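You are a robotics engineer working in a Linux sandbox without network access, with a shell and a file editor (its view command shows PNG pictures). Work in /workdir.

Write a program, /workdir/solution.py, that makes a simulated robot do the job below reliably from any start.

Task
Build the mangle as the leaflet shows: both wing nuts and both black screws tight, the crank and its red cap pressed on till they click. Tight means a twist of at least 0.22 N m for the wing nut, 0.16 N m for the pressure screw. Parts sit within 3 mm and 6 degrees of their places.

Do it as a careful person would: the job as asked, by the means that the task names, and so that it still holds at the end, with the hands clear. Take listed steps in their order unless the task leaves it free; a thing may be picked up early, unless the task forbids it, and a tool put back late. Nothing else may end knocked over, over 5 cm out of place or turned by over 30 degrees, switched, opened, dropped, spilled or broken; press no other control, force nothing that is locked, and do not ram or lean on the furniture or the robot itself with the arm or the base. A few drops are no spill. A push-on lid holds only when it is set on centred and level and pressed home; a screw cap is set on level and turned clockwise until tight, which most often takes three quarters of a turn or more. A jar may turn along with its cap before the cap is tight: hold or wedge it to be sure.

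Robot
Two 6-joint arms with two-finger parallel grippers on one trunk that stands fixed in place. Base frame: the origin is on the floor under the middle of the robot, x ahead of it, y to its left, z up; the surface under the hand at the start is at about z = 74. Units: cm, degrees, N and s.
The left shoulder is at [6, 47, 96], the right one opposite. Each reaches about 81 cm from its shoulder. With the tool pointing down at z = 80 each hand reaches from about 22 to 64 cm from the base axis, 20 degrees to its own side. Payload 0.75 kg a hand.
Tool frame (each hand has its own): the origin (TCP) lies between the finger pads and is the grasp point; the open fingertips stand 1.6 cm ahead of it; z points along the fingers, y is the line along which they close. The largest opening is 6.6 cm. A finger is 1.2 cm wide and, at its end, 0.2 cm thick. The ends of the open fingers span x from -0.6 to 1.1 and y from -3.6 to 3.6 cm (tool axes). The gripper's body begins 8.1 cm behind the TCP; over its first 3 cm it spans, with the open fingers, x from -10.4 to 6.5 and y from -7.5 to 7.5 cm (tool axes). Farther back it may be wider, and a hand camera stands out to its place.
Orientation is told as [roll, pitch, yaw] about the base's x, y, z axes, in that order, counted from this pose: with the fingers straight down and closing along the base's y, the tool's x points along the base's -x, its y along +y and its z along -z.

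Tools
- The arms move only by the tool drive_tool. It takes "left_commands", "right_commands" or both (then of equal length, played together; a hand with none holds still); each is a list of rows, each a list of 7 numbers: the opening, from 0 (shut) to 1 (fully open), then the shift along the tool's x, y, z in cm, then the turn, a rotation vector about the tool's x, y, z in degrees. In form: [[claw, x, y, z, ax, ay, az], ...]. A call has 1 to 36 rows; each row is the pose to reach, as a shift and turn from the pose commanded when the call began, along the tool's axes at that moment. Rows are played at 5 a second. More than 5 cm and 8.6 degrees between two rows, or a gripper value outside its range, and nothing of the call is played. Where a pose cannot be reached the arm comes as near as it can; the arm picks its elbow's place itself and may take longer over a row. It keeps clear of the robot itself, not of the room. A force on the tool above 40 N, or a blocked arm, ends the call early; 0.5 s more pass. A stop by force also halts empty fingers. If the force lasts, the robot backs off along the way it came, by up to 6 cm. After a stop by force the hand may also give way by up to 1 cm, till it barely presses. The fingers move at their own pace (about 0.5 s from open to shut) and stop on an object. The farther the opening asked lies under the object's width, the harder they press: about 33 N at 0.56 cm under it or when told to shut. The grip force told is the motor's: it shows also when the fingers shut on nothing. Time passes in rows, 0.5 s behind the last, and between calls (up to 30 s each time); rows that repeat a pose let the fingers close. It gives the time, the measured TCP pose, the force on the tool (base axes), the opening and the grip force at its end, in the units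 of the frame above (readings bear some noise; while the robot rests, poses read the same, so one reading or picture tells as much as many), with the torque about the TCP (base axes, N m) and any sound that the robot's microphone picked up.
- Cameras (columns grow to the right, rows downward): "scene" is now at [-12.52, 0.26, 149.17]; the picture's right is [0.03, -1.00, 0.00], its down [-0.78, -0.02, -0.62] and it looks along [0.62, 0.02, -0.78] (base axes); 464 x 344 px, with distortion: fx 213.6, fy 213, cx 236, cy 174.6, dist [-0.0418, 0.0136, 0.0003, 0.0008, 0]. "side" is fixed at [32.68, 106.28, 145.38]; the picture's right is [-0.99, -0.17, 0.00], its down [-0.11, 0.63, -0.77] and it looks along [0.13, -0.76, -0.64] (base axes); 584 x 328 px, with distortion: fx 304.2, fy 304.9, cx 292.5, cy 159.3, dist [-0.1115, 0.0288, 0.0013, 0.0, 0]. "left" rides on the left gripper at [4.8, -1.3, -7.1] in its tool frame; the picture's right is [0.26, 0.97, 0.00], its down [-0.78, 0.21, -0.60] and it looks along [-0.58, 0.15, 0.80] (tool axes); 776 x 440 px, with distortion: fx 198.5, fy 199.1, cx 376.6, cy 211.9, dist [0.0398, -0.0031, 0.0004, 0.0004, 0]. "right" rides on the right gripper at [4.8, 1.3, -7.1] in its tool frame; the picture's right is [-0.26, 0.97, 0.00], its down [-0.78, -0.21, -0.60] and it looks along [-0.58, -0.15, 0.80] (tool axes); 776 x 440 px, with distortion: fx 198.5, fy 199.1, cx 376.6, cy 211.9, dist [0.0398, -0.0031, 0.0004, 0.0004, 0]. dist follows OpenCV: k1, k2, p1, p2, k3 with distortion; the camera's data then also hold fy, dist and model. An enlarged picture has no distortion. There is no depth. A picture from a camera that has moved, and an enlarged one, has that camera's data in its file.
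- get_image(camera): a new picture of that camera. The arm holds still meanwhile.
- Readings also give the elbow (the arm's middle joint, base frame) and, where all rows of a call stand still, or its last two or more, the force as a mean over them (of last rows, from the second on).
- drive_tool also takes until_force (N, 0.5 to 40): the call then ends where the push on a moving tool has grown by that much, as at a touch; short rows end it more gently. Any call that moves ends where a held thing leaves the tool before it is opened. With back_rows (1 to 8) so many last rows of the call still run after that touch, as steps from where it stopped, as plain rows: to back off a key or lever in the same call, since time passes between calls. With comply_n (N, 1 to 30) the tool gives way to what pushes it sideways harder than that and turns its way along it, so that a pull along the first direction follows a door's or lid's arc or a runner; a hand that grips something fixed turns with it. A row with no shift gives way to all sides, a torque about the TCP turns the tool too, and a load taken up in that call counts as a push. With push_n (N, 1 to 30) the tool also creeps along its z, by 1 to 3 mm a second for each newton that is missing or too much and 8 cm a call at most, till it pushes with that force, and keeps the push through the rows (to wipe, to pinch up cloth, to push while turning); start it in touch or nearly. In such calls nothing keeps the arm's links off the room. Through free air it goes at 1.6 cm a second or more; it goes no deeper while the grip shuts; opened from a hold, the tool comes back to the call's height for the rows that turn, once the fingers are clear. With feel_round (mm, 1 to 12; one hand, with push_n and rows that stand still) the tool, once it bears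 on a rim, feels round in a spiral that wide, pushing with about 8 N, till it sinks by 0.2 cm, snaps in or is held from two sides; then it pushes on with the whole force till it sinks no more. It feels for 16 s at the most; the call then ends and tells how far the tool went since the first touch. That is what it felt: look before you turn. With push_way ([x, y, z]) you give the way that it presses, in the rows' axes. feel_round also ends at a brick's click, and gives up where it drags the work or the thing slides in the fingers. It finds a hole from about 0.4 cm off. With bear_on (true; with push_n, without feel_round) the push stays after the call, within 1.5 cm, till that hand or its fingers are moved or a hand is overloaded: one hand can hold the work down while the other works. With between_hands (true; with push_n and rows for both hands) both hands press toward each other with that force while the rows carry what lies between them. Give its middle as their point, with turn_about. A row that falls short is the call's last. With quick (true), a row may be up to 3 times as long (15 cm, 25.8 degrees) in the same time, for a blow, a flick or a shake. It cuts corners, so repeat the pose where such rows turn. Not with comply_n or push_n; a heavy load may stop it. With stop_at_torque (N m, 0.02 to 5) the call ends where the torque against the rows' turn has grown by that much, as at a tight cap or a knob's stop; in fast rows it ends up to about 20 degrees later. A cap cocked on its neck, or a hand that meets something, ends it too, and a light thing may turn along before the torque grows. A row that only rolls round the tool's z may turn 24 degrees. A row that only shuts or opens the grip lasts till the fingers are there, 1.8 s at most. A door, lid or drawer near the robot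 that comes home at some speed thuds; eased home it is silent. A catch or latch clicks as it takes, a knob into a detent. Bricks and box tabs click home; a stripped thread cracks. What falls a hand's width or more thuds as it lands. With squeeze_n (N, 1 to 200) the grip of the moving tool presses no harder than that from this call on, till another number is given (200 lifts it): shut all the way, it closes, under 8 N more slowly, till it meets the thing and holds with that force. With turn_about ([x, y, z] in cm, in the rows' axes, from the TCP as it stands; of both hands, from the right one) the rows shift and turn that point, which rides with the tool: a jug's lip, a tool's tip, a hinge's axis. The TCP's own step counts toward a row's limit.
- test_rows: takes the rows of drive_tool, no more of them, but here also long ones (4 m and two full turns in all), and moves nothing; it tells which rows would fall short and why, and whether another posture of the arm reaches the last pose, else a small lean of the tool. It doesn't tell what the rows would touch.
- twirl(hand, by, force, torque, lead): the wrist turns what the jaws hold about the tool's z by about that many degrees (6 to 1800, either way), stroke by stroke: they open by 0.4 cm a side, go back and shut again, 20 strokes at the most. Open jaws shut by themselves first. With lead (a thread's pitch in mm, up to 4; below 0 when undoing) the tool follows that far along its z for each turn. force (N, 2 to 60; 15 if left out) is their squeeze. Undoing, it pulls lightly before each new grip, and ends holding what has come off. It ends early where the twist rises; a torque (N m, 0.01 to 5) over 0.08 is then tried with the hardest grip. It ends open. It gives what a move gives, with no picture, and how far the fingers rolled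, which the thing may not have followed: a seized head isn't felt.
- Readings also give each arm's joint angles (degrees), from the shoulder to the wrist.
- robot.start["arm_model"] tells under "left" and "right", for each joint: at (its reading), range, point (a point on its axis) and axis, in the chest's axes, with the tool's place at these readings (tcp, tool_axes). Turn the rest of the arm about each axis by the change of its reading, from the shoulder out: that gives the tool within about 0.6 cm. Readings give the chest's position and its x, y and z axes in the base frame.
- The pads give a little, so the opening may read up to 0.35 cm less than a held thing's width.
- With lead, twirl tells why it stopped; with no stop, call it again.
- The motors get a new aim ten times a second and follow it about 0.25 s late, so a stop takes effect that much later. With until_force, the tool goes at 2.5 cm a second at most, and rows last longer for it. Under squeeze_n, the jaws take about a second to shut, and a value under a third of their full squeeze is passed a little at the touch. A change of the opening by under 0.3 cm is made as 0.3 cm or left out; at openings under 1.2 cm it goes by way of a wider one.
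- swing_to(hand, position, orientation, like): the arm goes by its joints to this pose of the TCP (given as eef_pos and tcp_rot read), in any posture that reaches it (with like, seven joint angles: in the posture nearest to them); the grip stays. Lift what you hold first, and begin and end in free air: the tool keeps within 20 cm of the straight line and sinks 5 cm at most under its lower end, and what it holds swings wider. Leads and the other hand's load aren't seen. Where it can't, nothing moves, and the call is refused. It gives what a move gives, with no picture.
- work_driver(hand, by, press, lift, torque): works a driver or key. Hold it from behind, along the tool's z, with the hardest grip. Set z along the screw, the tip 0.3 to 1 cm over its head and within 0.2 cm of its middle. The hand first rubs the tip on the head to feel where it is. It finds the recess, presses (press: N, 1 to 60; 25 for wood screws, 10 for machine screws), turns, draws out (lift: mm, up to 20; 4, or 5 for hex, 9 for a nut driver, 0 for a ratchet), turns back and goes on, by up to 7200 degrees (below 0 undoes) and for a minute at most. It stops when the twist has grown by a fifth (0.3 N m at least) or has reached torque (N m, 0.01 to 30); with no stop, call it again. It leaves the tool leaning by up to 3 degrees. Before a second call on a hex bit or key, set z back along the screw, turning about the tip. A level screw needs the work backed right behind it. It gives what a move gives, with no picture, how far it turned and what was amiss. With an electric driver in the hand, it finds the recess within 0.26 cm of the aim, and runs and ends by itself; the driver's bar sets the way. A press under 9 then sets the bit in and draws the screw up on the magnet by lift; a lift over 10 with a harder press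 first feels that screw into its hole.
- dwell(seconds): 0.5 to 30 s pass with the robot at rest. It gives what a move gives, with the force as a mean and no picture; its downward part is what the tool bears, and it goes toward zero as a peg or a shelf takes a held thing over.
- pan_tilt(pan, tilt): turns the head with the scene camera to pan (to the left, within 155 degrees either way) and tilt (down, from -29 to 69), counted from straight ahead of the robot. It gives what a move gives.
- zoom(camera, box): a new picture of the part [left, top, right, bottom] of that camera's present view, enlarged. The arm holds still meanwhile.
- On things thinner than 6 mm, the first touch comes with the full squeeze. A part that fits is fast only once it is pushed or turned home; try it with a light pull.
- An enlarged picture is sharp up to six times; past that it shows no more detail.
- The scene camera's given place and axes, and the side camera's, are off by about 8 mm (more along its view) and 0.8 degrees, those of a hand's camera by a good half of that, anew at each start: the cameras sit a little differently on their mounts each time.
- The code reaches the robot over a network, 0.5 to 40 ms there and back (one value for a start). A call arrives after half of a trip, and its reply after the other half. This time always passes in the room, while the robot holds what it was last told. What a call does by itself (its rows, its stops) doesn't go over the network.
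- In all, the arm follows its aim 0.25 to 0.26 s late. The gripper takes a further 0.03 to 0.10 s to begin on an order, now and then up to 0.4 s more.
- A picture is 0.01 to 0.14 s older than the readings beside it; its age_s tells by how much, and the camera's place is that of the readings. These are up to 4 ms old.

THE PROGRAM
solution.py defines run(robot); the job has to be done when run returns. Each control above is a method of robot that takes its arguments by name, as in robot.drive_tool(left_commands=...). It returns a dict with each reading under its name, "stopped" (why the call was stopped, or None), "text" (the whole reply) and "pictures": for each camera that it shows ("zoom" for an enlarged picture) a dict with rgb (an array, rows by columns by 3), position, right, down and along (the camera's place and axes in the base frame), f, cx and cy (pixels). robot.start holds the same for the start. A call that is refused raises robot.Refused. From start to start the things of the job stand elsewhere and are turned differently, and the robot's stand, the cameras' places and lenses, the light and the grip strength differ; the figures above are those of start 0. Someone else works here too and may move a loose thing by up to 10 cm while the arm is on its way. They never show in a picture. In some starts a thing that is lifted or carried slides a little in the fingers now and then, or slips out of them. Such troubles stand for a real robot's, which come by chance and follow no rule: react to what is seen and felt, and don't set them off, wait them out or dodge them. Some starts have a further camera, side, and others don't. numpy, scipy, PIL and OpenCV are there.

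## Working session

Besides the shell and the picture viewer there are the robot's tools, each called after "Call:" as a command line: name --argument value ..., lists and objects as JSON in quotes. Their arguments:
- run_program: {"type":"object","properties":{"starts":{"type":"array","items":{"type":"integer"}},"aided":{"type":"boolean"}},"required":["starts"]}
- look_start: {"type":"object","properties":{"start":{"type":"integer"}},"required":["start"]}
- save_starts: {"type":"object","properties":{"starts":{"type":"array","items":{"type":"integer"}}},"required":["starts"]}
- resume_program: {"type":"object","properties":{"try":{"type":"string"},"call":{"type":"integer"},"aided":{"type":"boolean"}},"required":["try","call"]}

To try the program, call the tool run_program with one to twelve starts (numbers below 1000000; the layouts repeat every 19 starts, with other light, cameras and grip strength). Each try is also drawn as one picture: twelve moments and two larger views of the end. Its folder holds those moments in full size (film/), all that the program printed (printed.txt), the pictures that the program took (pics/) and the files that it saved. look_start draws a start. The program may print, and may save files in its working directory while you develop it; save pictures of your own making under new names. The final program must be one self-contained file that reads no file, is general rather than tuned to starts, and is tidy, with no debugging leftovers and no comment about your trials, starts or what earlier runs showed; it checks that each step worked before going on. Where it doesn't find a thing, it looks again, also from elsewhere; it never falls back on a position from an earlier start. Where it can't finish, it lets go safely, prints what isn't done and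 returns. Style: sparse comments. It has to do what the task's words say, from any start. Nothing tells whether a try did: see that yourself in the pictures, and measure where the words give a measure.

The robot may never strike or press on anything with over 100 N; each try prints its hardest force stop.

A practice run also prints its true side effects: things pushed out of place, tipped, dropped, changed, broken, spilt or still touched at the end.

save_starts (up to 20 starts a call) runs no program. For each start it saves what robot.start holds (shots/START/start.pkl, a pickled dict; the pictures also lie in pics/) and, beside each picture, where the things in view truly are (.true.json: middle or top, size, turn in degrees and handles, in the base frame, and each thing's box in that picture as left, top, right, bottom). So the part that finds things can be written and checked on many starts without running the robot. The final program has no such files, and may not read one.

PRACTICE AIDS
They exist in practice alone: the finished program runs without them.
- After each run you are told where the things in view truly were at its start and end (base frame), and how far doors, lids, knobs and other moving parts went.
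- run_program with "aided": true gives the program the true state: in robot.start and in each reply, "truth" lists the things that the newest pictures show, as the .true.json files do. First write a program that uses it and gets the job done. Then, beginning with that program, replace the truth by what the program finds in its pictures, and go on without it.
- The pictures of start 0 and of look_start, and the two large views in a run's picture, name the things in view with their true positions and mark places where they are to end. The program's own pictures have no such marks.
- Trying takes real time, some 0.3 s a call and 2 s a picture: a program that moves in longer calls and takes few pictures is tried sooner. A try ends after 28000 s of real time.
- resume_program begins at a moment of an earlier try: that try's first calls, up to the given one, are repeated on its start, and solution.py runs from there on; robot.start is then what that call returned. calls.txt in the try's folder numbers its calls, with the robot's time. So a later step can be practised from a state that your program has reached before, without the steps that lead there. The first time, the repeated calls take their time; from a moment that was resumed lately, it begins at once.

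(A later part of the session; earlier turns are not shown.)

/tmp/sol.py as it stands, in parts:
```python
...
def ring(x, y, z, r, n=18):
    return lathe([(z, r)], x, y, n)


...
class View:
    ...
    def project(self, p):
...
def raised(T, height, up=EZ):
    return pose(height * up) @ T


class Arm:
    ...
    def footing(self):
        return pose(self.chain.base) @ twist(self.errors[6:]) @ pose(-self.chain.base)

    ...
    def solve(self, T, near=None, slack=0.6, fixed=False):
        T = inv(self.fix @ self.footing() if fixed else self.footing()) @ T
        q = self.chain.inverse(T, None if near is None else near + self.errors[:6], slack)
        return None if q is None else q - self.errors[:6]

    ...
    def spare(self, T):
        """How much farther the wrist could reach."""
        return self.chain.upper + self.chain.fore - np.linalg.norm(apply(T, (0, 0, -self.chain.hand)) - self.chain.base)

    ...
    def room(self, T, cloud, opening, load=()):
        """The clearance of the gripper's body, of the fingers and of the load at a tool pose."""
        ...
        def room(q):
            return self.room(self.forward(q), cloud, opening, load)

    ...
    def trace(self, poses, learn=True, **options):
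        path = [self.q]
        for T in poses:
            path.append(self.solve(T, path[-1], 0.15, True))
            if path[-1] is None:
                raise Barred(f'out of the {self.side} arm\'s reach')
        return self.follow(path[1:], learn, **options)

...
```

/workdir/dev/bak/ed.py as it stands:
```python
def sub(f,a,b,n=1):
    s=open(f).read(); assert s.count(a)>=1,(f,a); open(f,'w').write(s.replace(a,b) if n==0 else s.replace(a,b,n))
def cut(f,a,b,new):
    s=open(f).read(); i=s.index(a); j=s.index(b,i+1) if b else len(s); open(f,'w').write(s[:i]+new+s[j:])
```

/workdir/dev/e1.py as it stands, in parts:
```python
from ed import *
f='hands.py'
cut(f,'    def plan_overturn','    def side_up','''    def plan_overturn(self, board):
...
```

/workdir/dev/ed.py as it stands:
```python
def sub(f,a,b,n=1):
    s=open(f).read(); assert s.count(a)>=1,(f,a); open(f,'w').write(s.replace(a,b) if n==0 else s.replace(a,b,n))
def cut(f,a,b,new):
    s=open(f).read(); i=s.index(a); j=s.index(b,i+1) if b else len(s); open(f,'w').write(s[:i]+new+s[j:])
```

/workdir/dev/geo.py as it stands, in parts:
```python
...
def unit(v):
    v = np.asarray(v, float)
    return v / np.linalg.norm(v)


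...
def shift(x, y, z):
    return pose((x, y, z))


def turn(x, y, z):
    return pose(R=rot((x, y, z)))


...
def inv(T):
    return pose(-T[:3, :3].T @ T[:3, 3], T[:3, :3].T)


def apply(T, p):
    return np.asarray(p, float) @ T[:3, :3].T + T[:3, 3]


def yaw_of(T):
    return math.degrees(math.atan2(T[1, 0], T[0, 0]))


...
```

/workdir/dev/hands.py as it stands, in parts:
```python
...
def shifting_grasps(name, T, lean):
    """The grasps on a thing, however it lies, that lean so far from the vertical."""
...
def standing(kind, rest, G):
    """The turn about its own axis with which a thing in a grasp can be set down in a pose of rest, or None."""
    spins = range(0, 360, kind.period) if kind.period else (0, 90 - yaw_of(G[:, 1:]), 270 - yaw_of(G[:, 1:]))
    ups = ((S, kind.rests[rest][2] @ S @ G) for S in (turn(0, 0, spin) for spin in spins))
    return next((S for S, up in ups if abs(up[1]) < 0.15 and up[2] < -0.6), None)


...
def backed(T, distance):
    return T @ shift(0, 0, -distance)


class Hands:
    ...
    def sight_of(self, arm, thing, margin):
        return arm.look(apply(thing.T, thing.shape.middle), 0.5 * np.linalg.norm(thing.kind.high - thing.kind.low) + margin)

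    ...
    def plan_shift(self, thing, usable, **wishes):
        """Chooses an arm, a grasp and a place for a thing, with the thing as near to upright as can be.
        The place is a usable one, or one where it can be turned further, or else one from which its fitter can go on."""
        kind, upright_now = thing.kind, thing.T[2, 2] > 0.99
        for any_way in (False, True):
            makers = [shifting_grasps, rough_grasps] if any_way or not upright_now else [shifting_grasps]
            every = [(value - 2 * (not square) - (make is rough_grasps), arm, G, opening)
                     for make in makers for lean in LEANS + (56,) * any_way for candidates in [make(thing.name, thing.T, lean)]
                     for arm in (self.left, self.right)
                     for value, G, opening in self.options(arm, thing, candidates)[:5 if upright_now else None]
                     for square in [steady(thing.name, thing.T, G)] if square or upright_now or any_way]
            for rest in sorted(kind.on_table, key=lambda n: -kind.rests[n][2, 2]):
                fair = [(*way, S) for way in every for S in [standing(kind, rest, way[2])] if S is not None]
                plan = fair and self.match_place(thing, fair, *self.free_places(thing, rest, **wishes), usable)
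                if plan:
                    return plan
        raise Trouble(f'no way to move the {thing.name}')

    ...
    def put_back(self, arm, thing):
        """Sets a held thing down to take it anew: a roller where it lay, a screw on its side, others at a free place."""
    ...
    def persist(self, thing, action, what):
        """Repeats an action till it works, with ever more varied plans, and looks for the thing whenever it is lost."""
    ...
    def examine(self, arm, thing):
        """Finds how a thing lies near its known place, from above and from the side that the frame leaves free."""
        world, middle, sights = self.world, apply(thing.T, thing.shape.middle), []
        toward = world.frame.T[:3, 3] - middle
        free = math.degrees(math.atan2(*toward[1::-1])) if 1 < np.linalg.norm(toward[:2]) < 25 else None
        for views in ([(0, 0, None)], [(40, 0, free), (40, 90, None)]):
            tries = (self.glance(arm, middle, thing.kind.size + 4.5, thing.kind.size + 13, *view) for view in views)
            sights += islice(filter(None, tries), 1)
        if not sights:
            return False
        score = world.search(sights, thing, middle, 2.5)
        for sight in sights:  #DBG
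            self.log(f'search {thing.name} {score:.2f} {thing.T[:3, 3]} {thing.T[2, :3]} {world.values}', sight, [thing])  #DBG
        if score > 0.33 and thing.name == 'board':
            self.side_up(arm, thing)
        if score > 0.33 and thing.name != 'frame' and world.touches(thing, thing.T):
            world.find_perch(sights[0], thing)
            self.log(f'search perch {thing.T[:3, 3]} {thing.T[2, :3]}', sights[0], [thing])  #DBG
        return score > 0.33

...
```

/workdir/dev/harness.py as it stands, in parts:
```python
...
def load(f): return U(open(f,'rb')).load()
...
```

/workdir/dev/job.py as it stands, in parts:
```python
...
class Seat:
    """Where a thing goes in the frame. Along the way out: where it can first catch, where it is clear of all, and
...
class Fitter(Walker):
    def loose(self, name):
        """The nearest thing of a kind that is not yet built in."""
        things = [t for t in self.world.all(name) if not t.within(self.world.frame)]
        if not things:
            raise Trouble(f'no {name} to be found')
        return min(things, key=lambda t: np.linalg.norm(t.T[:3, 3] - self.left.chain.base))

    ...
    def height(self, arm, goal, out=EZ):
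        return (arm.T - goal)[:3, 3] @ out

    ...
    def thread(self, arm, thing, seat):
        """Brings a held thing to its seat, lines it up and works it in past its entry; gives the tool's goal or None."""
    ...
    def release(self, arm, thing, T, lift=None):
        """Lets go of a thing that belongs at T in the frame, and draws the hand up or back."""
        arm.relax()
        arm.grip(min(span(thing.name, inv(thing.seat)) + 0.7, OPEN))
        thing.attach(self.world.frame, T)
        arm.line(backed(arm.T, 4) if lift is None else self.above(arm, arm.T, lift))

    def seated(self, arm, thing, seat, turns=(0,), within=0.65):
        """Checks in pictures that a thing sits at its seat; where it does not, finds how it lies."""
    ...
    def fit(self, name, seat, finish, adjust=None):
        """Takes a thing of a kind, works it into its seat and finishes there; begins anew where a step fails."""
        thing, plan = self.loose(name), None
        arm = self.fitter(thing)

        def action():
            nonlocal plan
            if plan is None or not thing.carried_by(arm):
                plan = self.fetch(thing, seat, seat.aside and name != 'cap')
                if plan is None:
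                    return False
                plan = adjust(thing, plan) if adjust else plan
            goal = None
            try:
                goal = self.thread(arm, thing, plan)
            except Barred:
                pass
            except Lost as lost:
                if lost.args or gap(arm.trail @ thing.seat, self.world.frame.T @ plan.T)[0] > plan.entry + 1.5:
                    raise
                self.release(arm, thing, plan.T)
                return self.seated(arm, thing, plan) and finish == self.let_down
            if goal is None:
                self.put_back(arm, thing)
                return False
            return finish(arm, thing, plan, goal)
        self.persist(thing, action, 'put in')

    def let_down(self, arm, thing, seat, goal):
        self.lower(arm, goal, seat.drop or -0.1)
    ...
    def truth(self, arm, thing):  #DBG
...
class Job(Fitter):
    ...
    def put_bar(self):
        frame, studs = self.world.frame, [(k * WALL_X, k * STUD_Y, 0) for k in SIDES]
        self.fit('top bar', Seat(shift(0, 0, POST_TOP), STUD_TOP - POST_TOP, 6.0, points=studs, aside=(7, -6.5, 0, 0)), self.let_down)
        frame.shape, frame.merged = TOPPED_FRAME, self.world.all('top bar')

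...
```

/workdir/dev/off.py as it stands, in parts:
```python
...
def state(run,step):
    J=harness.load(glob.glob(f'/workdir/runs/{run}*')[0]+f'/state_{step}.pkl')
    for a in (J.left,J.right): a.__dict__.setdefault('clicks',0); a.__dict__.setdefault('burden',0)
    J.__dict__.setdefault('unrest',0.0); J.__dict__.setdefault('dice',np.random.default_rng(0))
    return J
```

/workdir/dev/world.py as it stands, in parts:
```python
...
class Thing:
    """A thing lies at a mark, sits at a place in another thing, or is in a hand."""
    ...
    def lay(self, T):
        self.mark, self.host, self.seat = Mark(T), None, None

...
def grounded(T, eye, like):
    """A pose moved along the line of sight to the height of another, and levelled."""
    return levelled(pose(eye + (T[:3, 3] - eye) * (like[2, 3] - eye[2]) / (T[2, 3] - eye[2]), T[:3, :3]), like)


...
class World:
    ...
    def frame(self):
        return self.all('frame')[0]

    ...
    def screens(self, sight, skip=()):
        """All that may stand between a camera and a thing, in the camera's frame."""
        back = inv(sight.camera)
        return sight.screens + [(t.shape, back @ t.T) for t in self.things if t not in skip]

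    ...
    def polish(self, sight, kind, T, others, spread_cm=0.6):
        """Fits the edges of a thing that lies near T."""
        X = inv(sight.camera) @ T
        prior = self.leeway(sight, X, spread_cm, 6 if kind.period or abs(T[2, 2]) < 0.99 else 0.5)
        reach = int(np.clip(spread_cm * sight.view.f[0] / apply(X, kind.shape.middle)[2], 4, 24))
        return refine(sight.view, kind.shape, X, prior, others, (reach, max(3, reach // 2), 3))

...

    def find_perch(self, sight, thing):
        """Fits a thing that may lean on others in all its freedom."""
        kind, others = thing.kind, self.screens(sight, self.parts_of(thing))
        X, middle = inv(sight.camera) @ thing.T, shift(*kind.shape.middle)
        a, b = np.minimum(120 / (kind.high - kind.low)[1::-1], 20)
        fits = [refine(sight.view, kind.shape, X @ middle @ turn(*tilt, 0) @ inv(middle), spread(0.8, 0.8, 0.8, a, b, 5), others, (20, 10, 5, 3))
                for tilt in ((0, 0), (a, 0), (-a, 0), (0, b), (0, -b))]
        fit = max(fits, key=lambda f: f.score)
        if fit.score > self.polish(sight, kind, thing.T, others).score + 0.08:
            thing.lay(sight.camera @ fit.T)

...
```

View /workdir/pics/a.png

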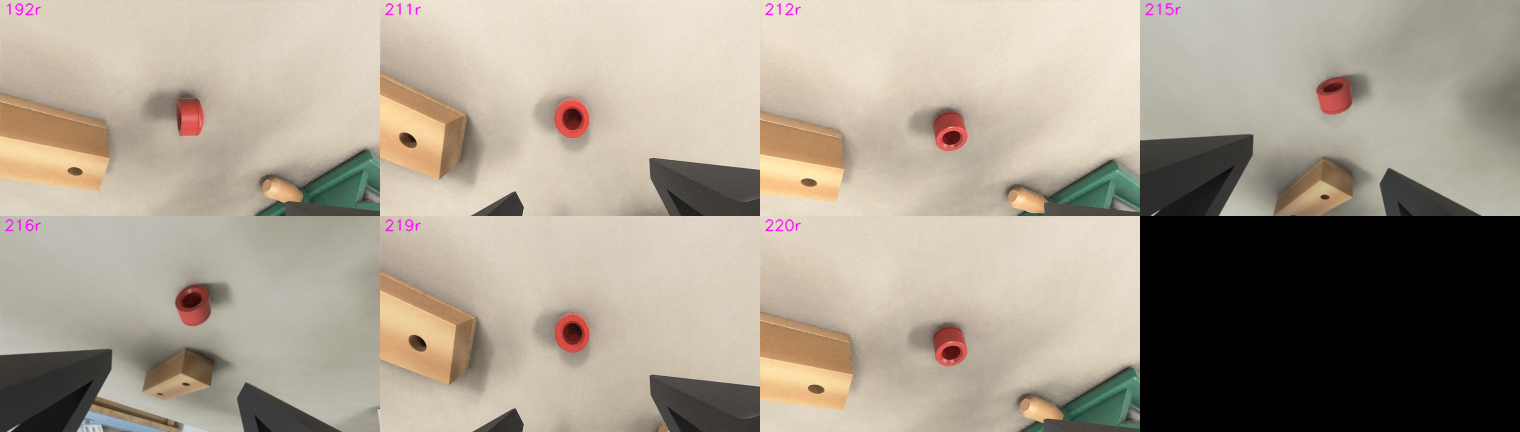

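```bash
cd /workdir/dev; cat off.py; sed -n '/^class View/,/def inside/p' vis.py; cat > t60.py <<'E'
from off import *
np.set_printoptions(precision=2,suppress=True,linewidth=200)
J=state('074_start40','put_crank'); cap=J.loose('cap')
cloud=J.world.cloud([cap])
for arm in (J.left,J.right):
  for lean in (24,35,45,56):
    out=[]
    for G in shifting_grasps('cap',cap.T,lean):
        T=cap.T@G
        if arm.spare(T)>0.5:
            q=arm.solve(T,slack=0.5)
            out.append((round(yaw_of(T@turn(0,180,0))),round(arm.spare(T),1),None if q is None else (round(q[3]),round(q[4])),np.min([arm.room(backed(T,d),cloud,3.0) for d in (0,3,6)],axis=0)[:2]))
    print(arm.side,lean,out)
print(J.world.backdrop[:, :2][::22][::3].T)
E
python t60.py
```

```text
# offline helpers: load a saved state with a robot that does nothing
from job import *
import harness,glob
Job.log=lambda self,text,*a,**k: print(text)
def state(run,step):
    J=harness.load(glob.glob(f'/workdir/runs/{run}*')[0]+f'/state_{step}.pkl')
    for a in (J.left,J.right): a.__dict__.setdefault('clicks',0); a.__dict__.setdefault('burden',0)
    J.__dict__.setdefault('unrest',0.0); J.__dict__.setdefault('dice',np.random.default_rng(0))
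    return J
class View:
    """One picture with its lens. Poses of things are given in the camera's frame."""

    def __init__(self, picture, tint=None):
        self.rgb = np.ascontiguousarray(picture['rgb'])
        self.h, self.w = self.rgb.shape[:2]
        self.f = np.array([picture['f'], picture.get('fy', picture['f'])])
        self.c = np.array([picture['cx'], picture['cy']]) - 0.5
        self.dist = np.array(picture.get('dist', [0] * 5), float)
        u, _, vt = np.linalg.svd(np.c_[picture['right'], picture['down'], picture['along']])
        self.told = pose(picture['position'], u @ vt)
        self.smooth = cv2.GaussianBlur(self.rgb.astype(np.float32), (0, 0), 0.7)
        self._bearings, self._likes = {}, {}
        logs = np.log(self.smooth + 8)
        self.chroma, self.light = logs[..., ::2] - logs[..., 1:2], logs.mean(2)
        if tint is not None:
            self.balance(tint)

    def balance(self, tint):
        """Takes the table's colour and brightness in this picture as the measure for all others."""
        chroma, light = self.chroma[::4, ::4], self.light[::4, ::4]
        table = (np.abs(chroma - tint).max(2) < 0.05) & (light > 4.5)
        enough = table.mean() > 0.04
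        self.tint = np.median(chroma[table], axis=0) if enough else np.asarray(tint, np.float32)
        self.level = float(np.percentile(light[table], 60)) if enough else 5.3

    def like(self, colour):
        """For each pixel, from 0 to 1, how well it suits a colour."""
        if colour not in self._likes:
            r, b = np.moveaxis(self.chroma - self.tint, 2, 0)
            light = self.light - self.level
            if colour == 'green':
                m = ramp(-r, 0.14, 0.3) * ramp(-r - 2 * b, -0.05, 0.1)
            elif colour == 'red':
                m = ramp(r + np.minimum(b, 0), 0.2, 0.4)
            elif colour == 'brass':
                m = ramp(-b - 1.2 * r, 0.18, 0.35) * ramp(r, -0.25, -0.15) * ramp(-b, 0.25, 0.4)
            elif colour == 'blue':
                m = ramp(b - r, 0.3, 0.5) * ramp(b, 0.1, 0.2)
            elif colour == 'wood':
                r = r + 0.1 * ramp(self.smooth[..., 0], 225, 250)
                m = ramp(r - b, 0.11, 0.22) * ramp(r - 0.2 * b, 0.04, 0.09) * ramp(-b, 0.01, 0.06)
                m *= (1 - self.like('brass')) * (1 - self.like('red'))
            elif colour == 'plain':
                m = 1 - np.max([self.like(c) for c in ('green', 'red', 'brass', 'blue', 'wood')], axis=0)
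            elif colour == 'white':
                m = ramp(b - r, 0.05, 0.11) * ramp(light, -0.25, -0.05) * self.like('plain')
            elif colour == 'cream':
                m = ramp(light, 0.04, 0.12) * self.like('plain')
            elif colour == 'black':
                m = ramp(-light, 0.45, 0.75) * ramp(b - r, 0.0, 0.08) * self.like('plain')
            elif colour == 'steel':
                m = np.maximum(ramp(b - r, 0.06, 0.13), ramp(-light, 0.8, 1.2))
                m = m * cv2.erode(self.like('plain'), np.ones((3, 3)))
            else:
                m = ramp(-np.hypot(r, b), -0.11, -0.07) * ramp(-np.abs(light + 0.15), -0.5, -0.35)
            self._likes[colour] = m.astype(np.float32)
        return self._likes[colour]

    def project(self, p):
        p = np.atleast_2d(p)
        x = p[:, :2] / np.maximum(p[:, 2:], 0.3)
        if self.dist.any():
            k1, k2, p1, p2 = self.dist[:4]
            r = np.minimum((x ** 2).sum(1), 6.0)
            xy = 2 * x[:, 0] * x[:, 1]
            x = x * (1 + k1 * r + k2 * r * r)[:, None] + np.c_[p1 * xy + p2 * (r + 2 * x[:, 0] ** 2),
                                                               p2 * xy + p1 * (r + 2 * x[:, 1] ** 2)]
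        return x * self.f + self.c

    def rays(self, uv):
        K = np.array([[self.f[0], 0, self.c[0]], [0, self.f[1], self.c[1]], [0, 0, 1]])
        x = cv2.undistortPoints(np.array(uv, float).reshape(-1, 1, 2), K, self.dist)[:, 0]
        return np.c_[x, np.ones(len(x))]

    def inside(self, uv, border=3):
left 24 []
left 35 [(-59, np.float64(2.1), (24, 39), array([0.26, 0.57])), (-39, np.float64(2.8), (2, 33), array([-0.69,  0.57])), (-19, np.float64(1.9), (-18, 41), array([-0.56,  0.57]))]
left 45 [(1, np.float64(1.0), None, array([0.85, 0.6 ])), (-79, np.float64(1.6), None, array([0.1, 0.6])), (-59, np.float64(4.5), (46, 24), array([-0.77,  0.6 ])), (-39, np.float64(5.5), (-1, 13), array([-3.21,  0.6 ])), (-19, np.float64(4.2), (-40, 27), array([-1.24,  0.6 ]))]
left 56 [(1, np.float64(2.2), None, array([0.85, 0.66])), (-79, np.float64(2.9), None, array([-0.96,  0.66])), (-59, np.float64(6.5), (94, 20), array([-0.93, -0.71])), (-39, np.float64(7.6), (-160, 5), array([-3.32, -0.37])), (-19, np.float64(6.1), (-82, 22), array([-2.33,  0.15]))]
right 24 []
right 35 []
right 45 [(21, np.float64(1.2), None, array([3.08, 0.6 ])), (41, np.float64(2.5), None, array([3.08, 0.6 ])), (61, np.float64(1.6), None, array([3.08, 0.6 ]))]
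right 56 [(21, np.float64(3.2), None, array([1.12, 0.66])), (41, np.float64(4.7), (-39, 5), array([1.12, 0.66])), (61, np.float64(3.5), None, array([1.12, 0.66]))]
[]
```

```bash
cd /workdir/dev; sed -n '/^class Chain/,$p' geo.py; cat >> t60.py <<'E'
arm=J.right
print(arm.chain.__dict__.keys(), arm.errors)
G=[G for G in shifting_grasps('cap',cap.T,45) if abs(yaw_of(cap.T@G@turn(0,180,0))-41)<3][0]
T=cap.T@G
for s in (0.5,0.1,0): print(arm.solve(T,slack=s), arm.spare(T), arm.spare(inv(arm.footing())@T))
E
python t60.py | tail -5
```

```text
class Chain:
    """Kinematics of one arm, from the arm model in the start readings."""

    def __init__(self, start, side):
        model = start['arm_model'][side]
        used = [0, 1, 3, 4, 5, 6]
        at = np.array(model['at'], float)[used]
        self.limits = np.array(model['range'], float)[used]
        points = np.array(model['point'], float)[used] + start['chest position']
        self.sign = float(np.sign(model['axis'][0][2]))
        self.base = points[1]
        out = rot((0, 0, self.sign * at[0])) @ EX
        upper = points[2] - points[1]
        self.upper = np.linalg.norm(upper)
        self.crook = math.degrees(math.atan2(upper @ out, upper[2])) - at[1]
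        self.fore = np.linalg.norm(points[4] - points[2])
        self.hand = np.linalg.norm(np.array(model['tcp']) + start['chest position'] - points[4])
        self.mount = np.array([[0.0, 0, 1], [0, 1, 0], [-1, 0, 0]])
        self.signs = np.array([self.sign, 1, 1, self.sign, 1, self.sign])

    def frames(self, q):
        """Joint points, joint axes and the tool pose."""
        q = np.asarray(q, float) * self.signs
        R0 = rot((0, 0, q[0]))
        R1 = R0 @ rot((0, q[1] + self.crook, 0))
        elbow = self.base + R1[:, 2] * self.upper
        R2 = R0 @ rot((0, q[1] + q[2] - 90, 0))
        wrist = elbow + R2[:, 0] * self.fore
        R3 = R2 @ rot((q[3], 0, 0))
        R4 = R3 @ rot((0, q[4], 0))
        R5 = R4 @ rot((q[5], 0, 0))
        points = np.array([self.base, self.base, elbow, wrist, wrist, wrist])
        axes = np.array([EZ, R0[:, 1], R0[:, 1], R2[:, 0], R3[:, 1], R4[:, 0]]) * self.signs[:, None]
        return points, axes, pose(wrist + R5[:, 0] * self.hand, R5 @ self.mount)

    def forward(self, q):
        return self.frames(q)[2]

    def jacobian(self, q):
        """Shift (cm) and turn (degrees) of the tool for each degree of each joint."""
        points, axes, T = self.frames(q)
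        return np.vstack([np.radians(np.cross(axes, T[:3, 3] - points)).T, axes.T])

    def inverse(self, T, near=None, slack=0.0):
        """Joint angles for a tool pose, or None where it is out of reach."""
        w = T[:3, 3] - T[:3, 2] * self.hand - self.base
        d = np.linalg.norm(w)
        if d > self.upper + self.fore - slack or d < 8:
            return None
        azimuth = math.degrees(math.atan2(w[1], w[0]))
        bend = math.degrees(math.acos((d * d - self.upper ** 2 - self.fore ** 2) / (2 * self.upper * self.fore)))
        lift = math.degrees(math.acos((d * d + self.upper ** 2 - self.fore ** 2) / (2 * d * self.upper)))
        q1 = math.degrees(math.atan2(math.hypot(w[0], w[1]), w[2])) - lift - self.crook
        q2 = bend + self.crook
        M = (rot((0, 0, azimuth)) @ rot((0, q1 + q2 - 90, 0))).T @ T[:3, :3] @ self.mount.T
        best = None
        for s in (1, -1):
            q4 = s * math.degrees(math.acos(np.clip(M[0, 0], -1, 1)))
            q3 = math.degrees(math.atan2(s * M[1, 0], -s * M[2, 0]))
            q5 = math.degrees(math.atan2(s * M[0, 1], s * M[0, 2]))
            q = np.array([azimuth, q1, q2, q3, q4, q5]) * self.signs
            if near is not None:
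                q[3:] = near[3:] + wrap(q[3:] - near[3:])
                if best is None or np.abs(q - near).sum() < np.abs(best - near).sum():
                    best = q
            elif s == 1:
                best = q
        if (best < self.limits[:, 0] + 2 * slack).any() or (best > self.limits[:, 1] - 2 * slack).any():
            return None
        return best
[]
dict_keys(['limits', 'sign', 'base', 'upper', 'crook', 'fore', 'hand', 'mount', 'signs']) [-0.1   0.15  0.09  2.09 -2.78 -2.19 -0.09 -0.06  0.29 -0.13 -0.18 -0.05]
None 2.4927363846951636 2.360730938988837
[43.38 68.9  43.24 -5.06 25.48  6.39] 2.4927363846951636 2.360730938988837
[43.38 68.9  43.24 -5.06 25.48  6.39] 2.4927363846951636 2.360730938988837
```

```bash
cd /workdir/dev; python - <<'E'
from ed import *
sub('hands.py','LEANS + (56,) * any_way','LEANS + (50, 56) * any_way')
sub('hands.py','abs(up[1]) < 0.15 and up[2] < -0.6','abs(up[1]) < 0.15 and up[2] < -0.53')
sub('world.py','''    def find_perch(self''','''    def find_bore(self, sights, cap):
        """The two ends of the cap look alike, but for the dark bore in one."""
        ends = (cap.T, cap.T @ shift(0, 0, cap.kind.high[2]) @ turn(180, 0, 0))
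        sight, n = min(product(sights, (0, 1)), key=lambda pair: unit((inv(ends[pair[1]]) @ pair[0].camera)[:3, 3])[2])
        X = self.polish(sight, cap.kind, ends[n], self.screens(sight, [cap])).T
        bore, rim = (np.median(ndimage.map_coordinates(sight.view.light, sight.view.project(apply(X, ring(0, 0, 0, r))).T[::-1], order=1))
                     for r in (0.3, 0.87))
        self.values = (round(bore - rim, 2), n)  #DBG
        cap.lay(ends[n if bore < rim - 0.25 else 1 - n])

    def find_perch(self''')
sub('hands.py','''        if score > 0.33 and thing.name == 'board':''','''        if score > 0.33 and thing.name == 'cap':
            world.find_bore(sights, thing)
            self.log(f'bore {world.values}')  #DBG
        if score > 0.33 and thing.name == 'board':''')
E
cat > t61.py <<'E'
from rests import *
for run,ids in (('074_start40',[(191,192),(195,196),(199,200),(203,204),(207,208),(211,212),(215,216),(219,220)]),('070_start1',[(33,),(70,)])):
  for pair in ids:
    S=[sight_of(run,n) for n in pair]
    W=World(); W.top=np.array([(1,0,-200.)]); D=S[0][1]
    for flip in (0,1):
        cap=Thing('cap',D['camera']@D['items'][0][1]@(shift(0,0,1.45)@turn(180,0,0) if flip else np.eye(4))); W.things=[cap]
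        W.find_bore([s for s,_ in S],cap); print(pair,W.values,cap.T[:3,2],[round(abs(unit((inv(cap.T)@s.camera)[:3,3])[2]),2) for s,_ in S])
E
python t61.py; for f in ../runs/0[67]*/log.txt; do awk -v f=$f '/saved put_buttons/{g=1} /saved put_bar/{g=0} g&&/truth top bar/{s=s" "$7$8$9$10 "t" $NF} g&&/lower/{s=s" L"} END{if(s)print substr(f,9,11) s}' $f; done | cut -c1-200
```

```text
(191, 192) (np.float32(-0.41), 0) [-0.5   0.87 -0.  ] [np.float64(0.08), np.float64(0.15)]
(191, 192) (np.float32(-0.41), 1) [-0.5   0.87 -0.  ] [np.float64(0.08), np.float64(0.15)]
(195, 196) (np.float32(-0.01), 0) [0. 0. 1.] [np.float64(0.89), np.float64(0.7)]
(195, 196) (np.float32(-0.01), 1) [0. 0. 1.] [np.float64(0.89), np.float64(0.7)]
(199, 200) (np.float32(-0.0), 1) [-0.86  0.51 -0.  ] [np.float64(0.61), np.float64(0.7)]
(199, 200) (np.float32(-0.0), 0) [-0.86  0.51 -0.  ] [np.float64(0.61), np.float64(0.7)]
(203, 204) (np.float32(0.0), 0) [-0.  0.  1.] [np.float64(0.98), np.float64(0.7)]
(203, 204) (np.float32(0.0), 1) [-0.  0.  1.] [np.float64(0.98), np.float64(0.7)]
(207, 208) (np.float32(0.0), 0) [-0.86  0.51  0.  ] [np.float64(0.61), np.float64(0.71)]
(207, 208) (np.float32(0.0), 1) [-0.86  0.51  0.  ] [np.float64(0.61), np.float64(0.71)]
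(211, 212) (np.float32(-0.94), 0) [ 0.  0. -1.] [np.float64(0.97), np.float64(0.65)]
(211, 212) (np.float32(-0.94), 1) [ 0.  0. -1.] [np.float64(0.97), np.float64(0.65)]
(215, 216) (np.float32(-0.92), 1) [ 0.86 -0.51  0.  ] [np.float64(0.41), np.float64(0.65)]
(215, 216) (np.float32(-0.92), 0) [ 0.86 -0.51  0.  ] [np.float64(0.41), np.float64(0.65)]
(219, 220) (np.float32(-0.95), 0) [ 0. -0. -1.] [np.float64(0.98), np.float64(0.66)]
(219, 220) (np.float32(-0.95), 1) [ 0. -0. -1.] [np.float64(0.98), np.float64(0.66)]
(33,) (np.float32(0.01), 0) [-0. -0.  1.] [np.float64(0.93)]
(33,) (np.float32(0.01), 1) [-0. -0.  1.] [np.float64(0.93)]
(70,) (np.float32(-0.0), 0) [-0.  0.  1.] [np.float64(0.69)]
(70,) (np.float32(-0.0), 1) [-0.  0.  1.] [np.float64(0.69)]
062_start7/ [-0.08-0.170.02]yawt1 [-0.06-0.130.01]yawt0 L L [-0.15-0.190.04]yawt0
062_start9/ [0.07-0.140.13]t0 [0.02-0.130.t0 L L [-0.01-0.040.05]yawt0
065_start11 [0.090.080.05]yawt0 [0.080.16-0.04]t0 L L [-0.060.050.04]yawt0
065_start12 [0.020.030.12]yawt0 [-0.040.020.11]yawt3 L L [-0.06-0.050.06]yawt0
065_start15 [-0.01-0.10.03]yawt0 [-0.02-0.140.01]yawt0 L L [-0.14-0.180.05]yawt0
065_start17 [0.090.130.01]yawt0 [0.080.11-0.05]t0 L L [-0.02-0.070.04]yawt0
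069_start14 [0.160.01-0.01]t0 [0.210.07-0.01]t0 L L [0.03-0.020.09]t0
069_start16 [0.08-0.12-1.29]t180 [0.09-0.13-1.24]t175 L L [-0.04-0.08-1.34]yawt180
072_start20 [0.060.090.02]yawt1 [-0.030.150.01]yawt6 L L [-0.03-0.060.03]yawt0
072_start21 [-0.15-0.07-0.2]t1 [-0.13-0.11-0.21]yawt1 L L [-0.07-0.030.02]yawt0
072_start23 [-0.13-0.250.02]yawt0 [-0.12-0.220.02]yawt2 L L [-0.15-0.090.05]yawt0
072_start24 [-0.150.10.05]yawt0 [-0.210.050.07]yawt1 L L [-0.07-0.030.02]yawt0
074_start25 [-0.2-0.080.05]yawt1 [-0.2-0.060.07]yawt0 L L [-0.14-0.030.02]yawt0
074_start27 [0.23-0.010.04]t0 [0.190.010.04]yawt1 L L [-0.12-0.080.03]yawt0
074_start29 [0.02-0.260.05]t0 [-0.03-0.240.01]yawt5 L L [-0.12-0.10.17]yawt0 [-0.13-0.160.11]yawt5 L L
074_start32 [-0.1-0.020.06]yawt0 [-0.170.010.]t2 L L [0.030.070.04]yawt0
074_start33 [0.070.18-0.02]t0 [0.110.14-0.09]t0 L L [0.-0.020.06]t0
074_start40 [-0.07-0.13-0.]t0 [-0.14-0.180.06]yawt0 L L [-0.06-0.030.02]yawt0
074_start43 [-0.11-0.150.1]t0 [-0.05-0.090.11]yawt0 L L [-0.16-0.110.04]yawt0
```

```bash
cd /workdir/dev; python - <<'E'
from ed import *
cut('job.py','''            goal = None
            try:
                goal = self.thread(arm, thing, plan)''','''        self.persist(thing, action, 'put in')

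    def let_down''','''            try:
                goal = None
                with suppress(Barred):
                    goal = self.thread(arm, thing, plan)
                if goal is not None:
                    return finish(arm, thing, plan, goal)
            except Lost as lost:
                if lost.args or thing.host is not arm or gap(arm.trail @ thing.seat, self.world.frame.T @ plan.T)[0] > plan.hover + 1:
                    raise
                self.release(arm, thing, plan.T)
                return self.seated(arm, thing, plan) and name not in ('wing nut', 'crank', 'cap')
            self.put_back(arm, thing)
            return False
''')
cut('job.py','''        self.fit('top bar', Seat(''','''        frame.shape, frame.merged = TOPPED''','''
        def finish(arm, bar, seat, goal):
            """The bar is swung a little on its way down, in case one end is still on top of its stud."""
            heights = np.linspace(self.height(arm, goal), seat.entry - 1.4, 25)
            arm.trace([raised(goal, h) @ turn(0, 0, 2 * math.sin(n * math.pi / 4)) for n, h in enumerate(heights)], False)
            self.truth(arm, bar)  #DBG
            return self.let_down(arm, bar, seat, goal)
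        self.fit('top bar', Seat(shift(0, 0, POST_TOP), STUD_TOP - POST_TOP, 6.0, points=studs, aside=(7, -6.5, 0, 0), bite=0.45), finish)
''')
E
cat slips.py | head -20; python slips.py | tail -40 | cut -c1-200
```

```text
import glob,re,collections
takes=collections.Counter(); slips=collections.Counter(); runs=0
for d in sorted(glob.glob('/workdir/runs/0[3-9]*')):
    try: L=open(d+'/log.txt').read().split('\n'); T=open(d+'/texts.txt').read()
    except OSError: continue
    last=None; n=0; k=0
    for l in L:
        m=re.match(r'\[(\d+) (\d+)s\] (take (.*?) (left|right)|tow)',l)
        if m: last=(int(m[1]),int(m[2]),m[4] or 'frame'); takes[last[2]]+=1; n+=1
        m=re.match(r' +\[(\d+)\] drive_tool stopped=stopped in row (\d+).*left the',l)
        if m and last:
            c=int(m[1]); slips[last[2]]+=1; k+=1
            get=lambda c:T[T.index(f'#{c} '):][:1500]
            t=lambda c:float(re.search(r'time\D*([\d.]+)',get(c))[1])
            print(d[-11:],last[2],'call +',c-last[0],'row',m[2],'dt',round(t(c)-t(last[0]),1),end='; ')
    if n>15: print(f'\n<{d[-11:]} {k}/{n}>')
print({k:(slips[k],v) for k,v in takes.items()})
<065_start17 0/40>

<069_start13 0/24>
069_start14 blue roller call + 2 row 1 dt -534.5; 069_start14 blue roller call + 2 row 1 dt -602.0; 
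<069_start14 2/48>
069_start16 blue roller call + 2 row 1 dt -460.5; 069_start16 spring call + 2 row 6 dt -667.0; 
<069_start16 2/50>
069_start18 frame call + 1 row 2 dt -218.1; 
<069_start18 1/17>
/070_start1 button call + 2 row 15 dt -130.4; /070_start1 red bearing call + 2 row 29 dt -266.0; 
</070_start1 2/35>

</070_start2 0/16>

</071_start1 0/25>

</071_start2 0/32>

<072_start20 0/38>
072_start21 board call + 2 row 11 dt -1411.2; 
<072_start21 1/46>
072_start23 screw call + 1 row 2 dt -924.9; 072_start23 screw call + 1 row 2 dt -938.7; 072_start23 crank call + 2 row 1 dt -1261.5; 072_start23 crank call + 2 row 3 dt -1290.0; 072_start23 crank call
<072_start23 5/48>
072_start24 frame call + 4 row 6 dt -176.6; 072_start24 frame call + 4 row 6 dt -223.2; 072_start24 frame call + 4 row 6 dt -254.4; 072_start24 screw call + 1 row 2 dt -1310.8; 072_start24 screw call 
<072_start24 5/53>
/073_start6 board call + 2 row 6 dt -166.8; 
<074_start25 0/49>

<074_start27 0/41>
074_start29 top bar call + 34 row 3 dt -624.4; 
<074_start29 1/31>
074_start32 top bar call + 2 row 6 dt -70.2; 074_start32 button call + 2 row 7 dt -703.2; 
<074_start32 2/48>
074_start33 board call + 2 row 30 dt -1241.3; 
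<074_start33 1/40>
074_start40 button call + 1 row 2 dt -613.3; 074_start40 board call + 2 row 13 dt -1278.4; 
<074_start40 2/60>
074_start43 pan call + 2 row 4 dt -126.8; 074_start43 frame call + 4 row 6 dt -219.4; 074_start43 frame call + 4 row 6 dt -270.1; 
<074_start43 3/73>
{'red bearing': (1, 92), 'frame': (9, 820), 'brass bearing': (1, 85), 'drive roller': (0, 31), 'blue roller': (3, 31), 'spring': (1, 102), 'button': (3, 93), 'top bar': (3, 58), 'wing nut': (0, 105), 
```

```bash
cd /workdir/dev; for r in 074_start32 074_start40 074_start43; do echo == $r; grep -A7 "left the tool" ../runs/$r/log.txt | grep -v "locate\|^--" | sed 's/drive_tool stopped=stopped in//; s/the held thing left.*//' | cut -c1-150 | awk '!s[substr($0,1,60)]++' | head -24; done
```

```text
== 074_start32
  [41]  row 6 (left hand): 
[41 79s] recover top bar near [34.85 17.71 74.  ]
[45 83s] search top bar 0.72 [34.37 18.16 74.  ] [-0. -0.  1.]
[49 89s] search top bar 0.84 [34.54 17.98 74.  ] [-0. -0.  1.] [(1189, 1.0, 0.0), (1189, 1.0, 0.0)] <9>
[49 89s] shift top bar by left to [43. 80.] 180 lean 0 tilt 0 to 0 span 2.6 2.6
[51 96s] spot top bar 0.80 edges 0.77 <11>
[57 102s] take top bar left miss [ 0.11 -0.14  0.15  0.18  0.01 -0.16] opening 2.56 settle [0.09, 0.06]
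  [535]  row 7 (left hand): 
[535 714s] recover button near [31.24 -3.59 74.  ]
[539 717s] search button 0.82 [30.78 -2.89 74.  ] [-0. -0.  1.]
[543 723s] search button 0.81 [30.84 -2.8  74.  ] [0. 0. 1.] [(188, 1.0, 0.0), (186, 1.0, 0.0), (142, -1.0, 1.5), (140, -1.0, 1.5), (133, 0.68, 0.3)] 
[543 723s] fetch button lean 0 height 0.0
[545 728s] spot button 0.73 edges 0.65 <111>
[551 734s] take button left miss [-0.12  0.11 -0.29 -0.08 -0.22 -0.29] opening 2.07 settle [0.14, 0.22, 0.25, 0.23]
== 074_start40
  [473]  row 2 (left hand): 
[473 617s] recover button near [ 36.04 -10.59  74.  ]
[478 627s] search button 0.68 [36.15 -9.61 74.31] [-0.73  0.    0.68]
[482 636s] search button 0.78 [36.1  -9.67 74.31] [-0.73 -0.    0.68] [(160, 0.68, 0.3), (157, 0.68, 0.3), (50, 0.0, 1.1), (42, 1.0, 0.0), (42, 1.0, 0
[482 636s] shift button by right to [34. -2.] 30 lean 0 tilt 47 to 0 span 2.2 2.2
[484 644s] spot button 0.69 edges 0.57 <102>
[490 650s] take button right miss [-0.23  0.13 -0.36 -0.26 -0.34 -0.16] opening 2.27 settle [0.12, 0.26, 0.28, 0.22]
  [919]  row 13 (left hand): 
[919 1296s] recover board near [52.52 51.88 74.  ]
[923 1299s] search board 0.67 [56.07 47.83 75.7 ] [0. 0. 1.]
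[927 1305s] search board 0.67 [57.44 47.83 74.  ] [0. 0. 1.] [(171, 1.0, 0.0), (170, 1.0, 0.0), (169, -1.0, 1.0), (167, -1.0, 1.0), (152, 1.0, 1.7)] <
[929 1312s] side 1 26.506574791236133 [(0.07, 340), (0.07, 368)] <154>
[931 1319s] side 1 None [(0.39, 201), (0.39, 191)] <155>
[931 1319s] search perch [57.44 47.83 74.97] [-0.  0. -1.] <156>
== 074_start43
  [74]  row 4 (left hand): 
[74 134s] recover pan near [32.98  7.37 74.  ]
[78 138s] search pan 0.81 [41.76  8.86 74.  ] [ 0. -0.  1.]
[82 145s] search pan 0.79 [42.    8.89 74.  ] [0. 0. 1.] [(416, 1.0, 0.0), (413, 1.0, 0.0), (114, 1.0, 1.7), (82, 1.0, 1.7)] <14>
[82 145s] search perch [42.    8.89 74.  ] [0. 0. 1.] <16>
[82 145s] fetch pan lean 15 height 0.0
  [136]  row 6 (left hand): 
[137 231s] relaxed [-0.95  1.27 -0.49] f [0.4 0.  0.9] 0.0
[140 233s] recover frame near [48.63 10.21 74.  ]
[144 242s] search frame 0.43 [53.13  9.46 74.  ] [0. 0. 1.]
[148 247s] search frame 0.51 [53.22  9.5  74.  ] [-0. -0.  1.] [(302, 1.0, 0.0), (177, 1.0, 0.0)] <29>
[148 247s] walk [ 53.22   9.5  -75.4 ] reach -13.3 goal [  38.    15.5 -105. ] 3.1
  [169]  row 6 (left hand): 
[170 282s] relaxed [-0.44  1.13 -0.42] f [-0.2  2.8  0.5] 0.0
[173 284s] recover frame near [45.33  7.24 74.  ]
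[177 292s] search frame 0.41 [49.26  9.56 74.  ] [0. 0. 1.]
[181 297s] search frame 0.51 [49.29  9.56 74.  ] [-0. -0.  1.] [(304, 1.0, 0.0), (182, 1.0, 0.0)] <35>
[181 297s] walk [ 49.29   9.56 -62.94] reach -10.9 goal [ 35.    16.56 -90.  ] 4.3
```

```bash
cd /workdir/dev; cat > t62.py <<'E'
from off import *
np.set_printoptions(precision=2,suppress=True,linewidth=200)
J=state('074_start33','put_screws'); b=J.loose('board')
D=harness.load('/workdir/runs/074_start33/dbg/154.pkl'); b.lay(grounded(D['camera']@D['items'][0][1],D['camera'][:3,3],b.kind.rests[-1]) if 0 else D['camera']@D['items'][0][1])
print(inv(J.world.frame.T)@b.T, J.world.frame.T[:3,3])
cloud=J.world.cloud([b])
for arm in (J.left,):
  for lean in (0,12,-12,24,-24):
    out=[]
    for G in shifting_grasps('board',b.T,lean):
        T=b.T@G
        q=arm.solve(T,slack=0.5)
        out.append((round(arm.spare(T)),q is not None,np.min([arm.room(backed(T,d),cloud,6.6) for d in (0,3,6)],axis=0)[:2]))
    print(arm.side,lean,out)
print(BODY.vertices); print(FINGERS[0].solids, TIP, PAD_X)
E
python t62.py
```

```text
[[-1.    0.    0.    0.14]
 [ 0.    1.   -0.    9.98]
 [-0.    0.   -1.    0.97]
 [ 0.    0.    0.    1.  ]] [41.8  30.86 74.  ]
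left 0 [(11, True, array([ 1.36, -0.23])), (11, True, array([ 1.36, -0.23])), (10, True, array([ 1.35, -0.24])), (10, True, array([ 1.35, -0.24])), (11, True, array([ 1.36, -0.22])), (11, True, array([ 1.37, -0.22]))]
left 12 [(12, True, array([ 1.36, -0.23])), (9, True, array([ 1.35, -0.24])), (11, True, array([ 1.35, -0.24])), (9, True, array([ 0.64, -0.23])), (12, True, array([ 0.81, -0.21])), (10, True, array([ 1.36, -0.23]))]
left -12 [(9, True, array([ 1.35, -0.24])), (12, True, array([ 1.36, -0.23])), (8, True, array([ 0.17, -0.23])), (11, True, array([ 1.36, -0.24])), (10, True, array([ 1.36, -0.23])), (12, True, array([ 0.41, -0.21]))]
left 24 [(12, True, array([ 0.41, -0.23])), (8, True, array([ 0.34, -0.23])), (12, True, array([ 1.36, -0.24])), (7, True, array([-1.17, -0.25])), (12, True, array([-0.96, -0.24])), (9, True, array([ 1.35, -0.24]))]
left -24 [(8, True, array([ 0.06, -0.28])), (12, True, array([ 0.29, -0.28])), (7, True, array([-1.19, -0.25])), (12, True, array([ 0.31, -0.29])), (9, True, array([ 0.24, -0.27])), (12, True, array([-1.1 , -0.24]))]
[[ -1.9   -7.7  -10.1 ]
 [ -1.9   -7.7   -7.7 ]
 [ -1.9    7.7  -10.1 ]
 [ -1.9    7.7   -7.7 ]
 [  1.9   -7.7  -10.1 ]
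 [  1.9   -7.7   -7.7 ]
 [  1.9    7.7  -10.1 ]
 [  1.9    7.7   -7.7 ]
 [ -2.5   -7.7  -10.1 ]
 [ -2.5   -7.7   -9.5 ]
 [ -2.5    7.7  -10.1 ]
 [ -2.5    7.7   -9.5 ]
 [  2.2   -7.7  -10.1 ]
 [  2.2   -7.7   -9.5 ]
 [  2.2    7.7  -10.1 ]
 [  2.2    7.7   -9.5 ]
 [ -3.4   -2.   -10.1 ]
 [ -3.4   -2.    -9.5 ]
 [ -3.4    2.   -10.1 ]
 [ -3.4    2.    -9.5 ]
 [  3.    -2.   -10.1 ]
 [  3.    -2.    -9.5 ]
 [  3.     2.   -10.1 ]
 [  3.     2.    -9.5 ]
 [ -3.5   -2.6  -14.  ]
 [ -3.5   -2.6   -9.5 ]
 [ -3.5    2.6  -14.  ]
 [ -3.5    2.6   -9.5 ]
 [  2.6   -2.6  -14.  ]
 [  2.6   -2.6   -9.5 ]
 [  2.6    2.6  -14.  ]
 [  2.6    2.6   -9.5 ]
 [ -3.5   -3.5  -23.  ]
 [ -3.5   -3.5  -14.  ]
 [ -3.5    3.5  -23.  ]
 [ -3.5    3.5  -14.  ]
 [  3.5   -3.5  -23.  ]
 [  3.5   -3.5  -14.  ]
 [  3.5    3.5  -23.  ]
 [  3.5    3.5  -14.  ]
 [-10.4   -2.2   -9.6 ]
 [-11.45  -2.2  -12.1 ]
 [ -8.1   -2.2  -13.8 ]
 [ -3.3   -2.2  -13.8 ]
 [ -3.3   -2.2  -10.2 ]
 [-10.4    2.2   -9.6 ]
 [-11.45   2.2  -12.1 ]
 [ -8.1    2.2  -13.8 ]
 [ -3.3    2.2  -13.8 ]
 [ -3.3    2.2  -10.2 ]
 [  1.9   -2.1   -8.4 ]
 [  5.7   -2.1   -7.3 ]
 [  6.65  -2.1   -8.5 ]
 [  5.15  -2.1   -9.7 ]
 [  1.9   -2.1   -9.4 ]
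 [  1.9    2.1   -8.4 ]
 [  5.7    2.1   -7.3 ]
 [  6.65   2.1   -8.5 ]
 [  5.15   2.1   -9.7 ]
 [  1.9    2.1   -9.4 ]]
[array([[ 0.87,  0.  ,  1.6 ],
       [-0.15,  0.  ,  1.6 ],
       [ 1.75,  0.43, -3.  ],
       [-1.74,  0.43, -3.  ],
       [ 0.87,  0.07,  1.6 ],
       [-0.15,  0.07,  1.6 ],
       [ 1.77,  2.13, -3.  ],
       [-1.74,  2.13, -3.  ]]), array([[ 1.75,  0.5 , -3.  ],
       [ 1.75,  2.13, -3.  ],
       [-1.75,  0.5 , -3.  ],
       [-1.75,  2.13, -3.  ],
       [ 1.9 ,  0.5 , -4.  ],
       [ 1.9 ,  2.6 , -4.  ],
       [ 1.9 ,  0.5 , -9.  ],
       [ 1.9 ,  2.6 , -9.  ],
       [-1.9 ,  0.5 , -9.  ],
       [-1.9 ,  2.6 , -9.  ],
       [-2.3 ,  0.5 , -5.3 ],
       [-2.3 ,  2.6 , -5.3 ]]), array([[ 2.82,  0.6 , -5.15],
       [ 2.82,  2.6 , -5.15],
       [ 2.65,  0.6 , -4.62],
       [ 2.65,  2.6 , -4.62],
       [ 2.2 ,  0.6 , -4.29],
       [ 2.2 ,  2.6 , -4.29],
       [ 1.64,  0.6 , -4.29],
       [ 1.64,  2.6 , -4.29],
       [ 1.19,  0.6 , -4.62],
       [ 1.19,  2.6 , -4.62],
       [ 1.02,  0.6 , -5.15],
       [ 1.02,  2.6 , -5.15],
       [ 1.19,  0.6 , -5.68],
       [ 1.19,  2.6 , -5.68],
       [ 1.64,  0.6 , -6.01],
       [ 1.64,  2.6 , -6.01],
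       [ 2.2 ,  0.6 , -6.01],
       [ 2.2 ,  2.6 , -6.01],
       [ 2.65,  0.6 , -5.68],
       [ 2.65,  2.6 , -5.68]])] 1.6 0.3
```

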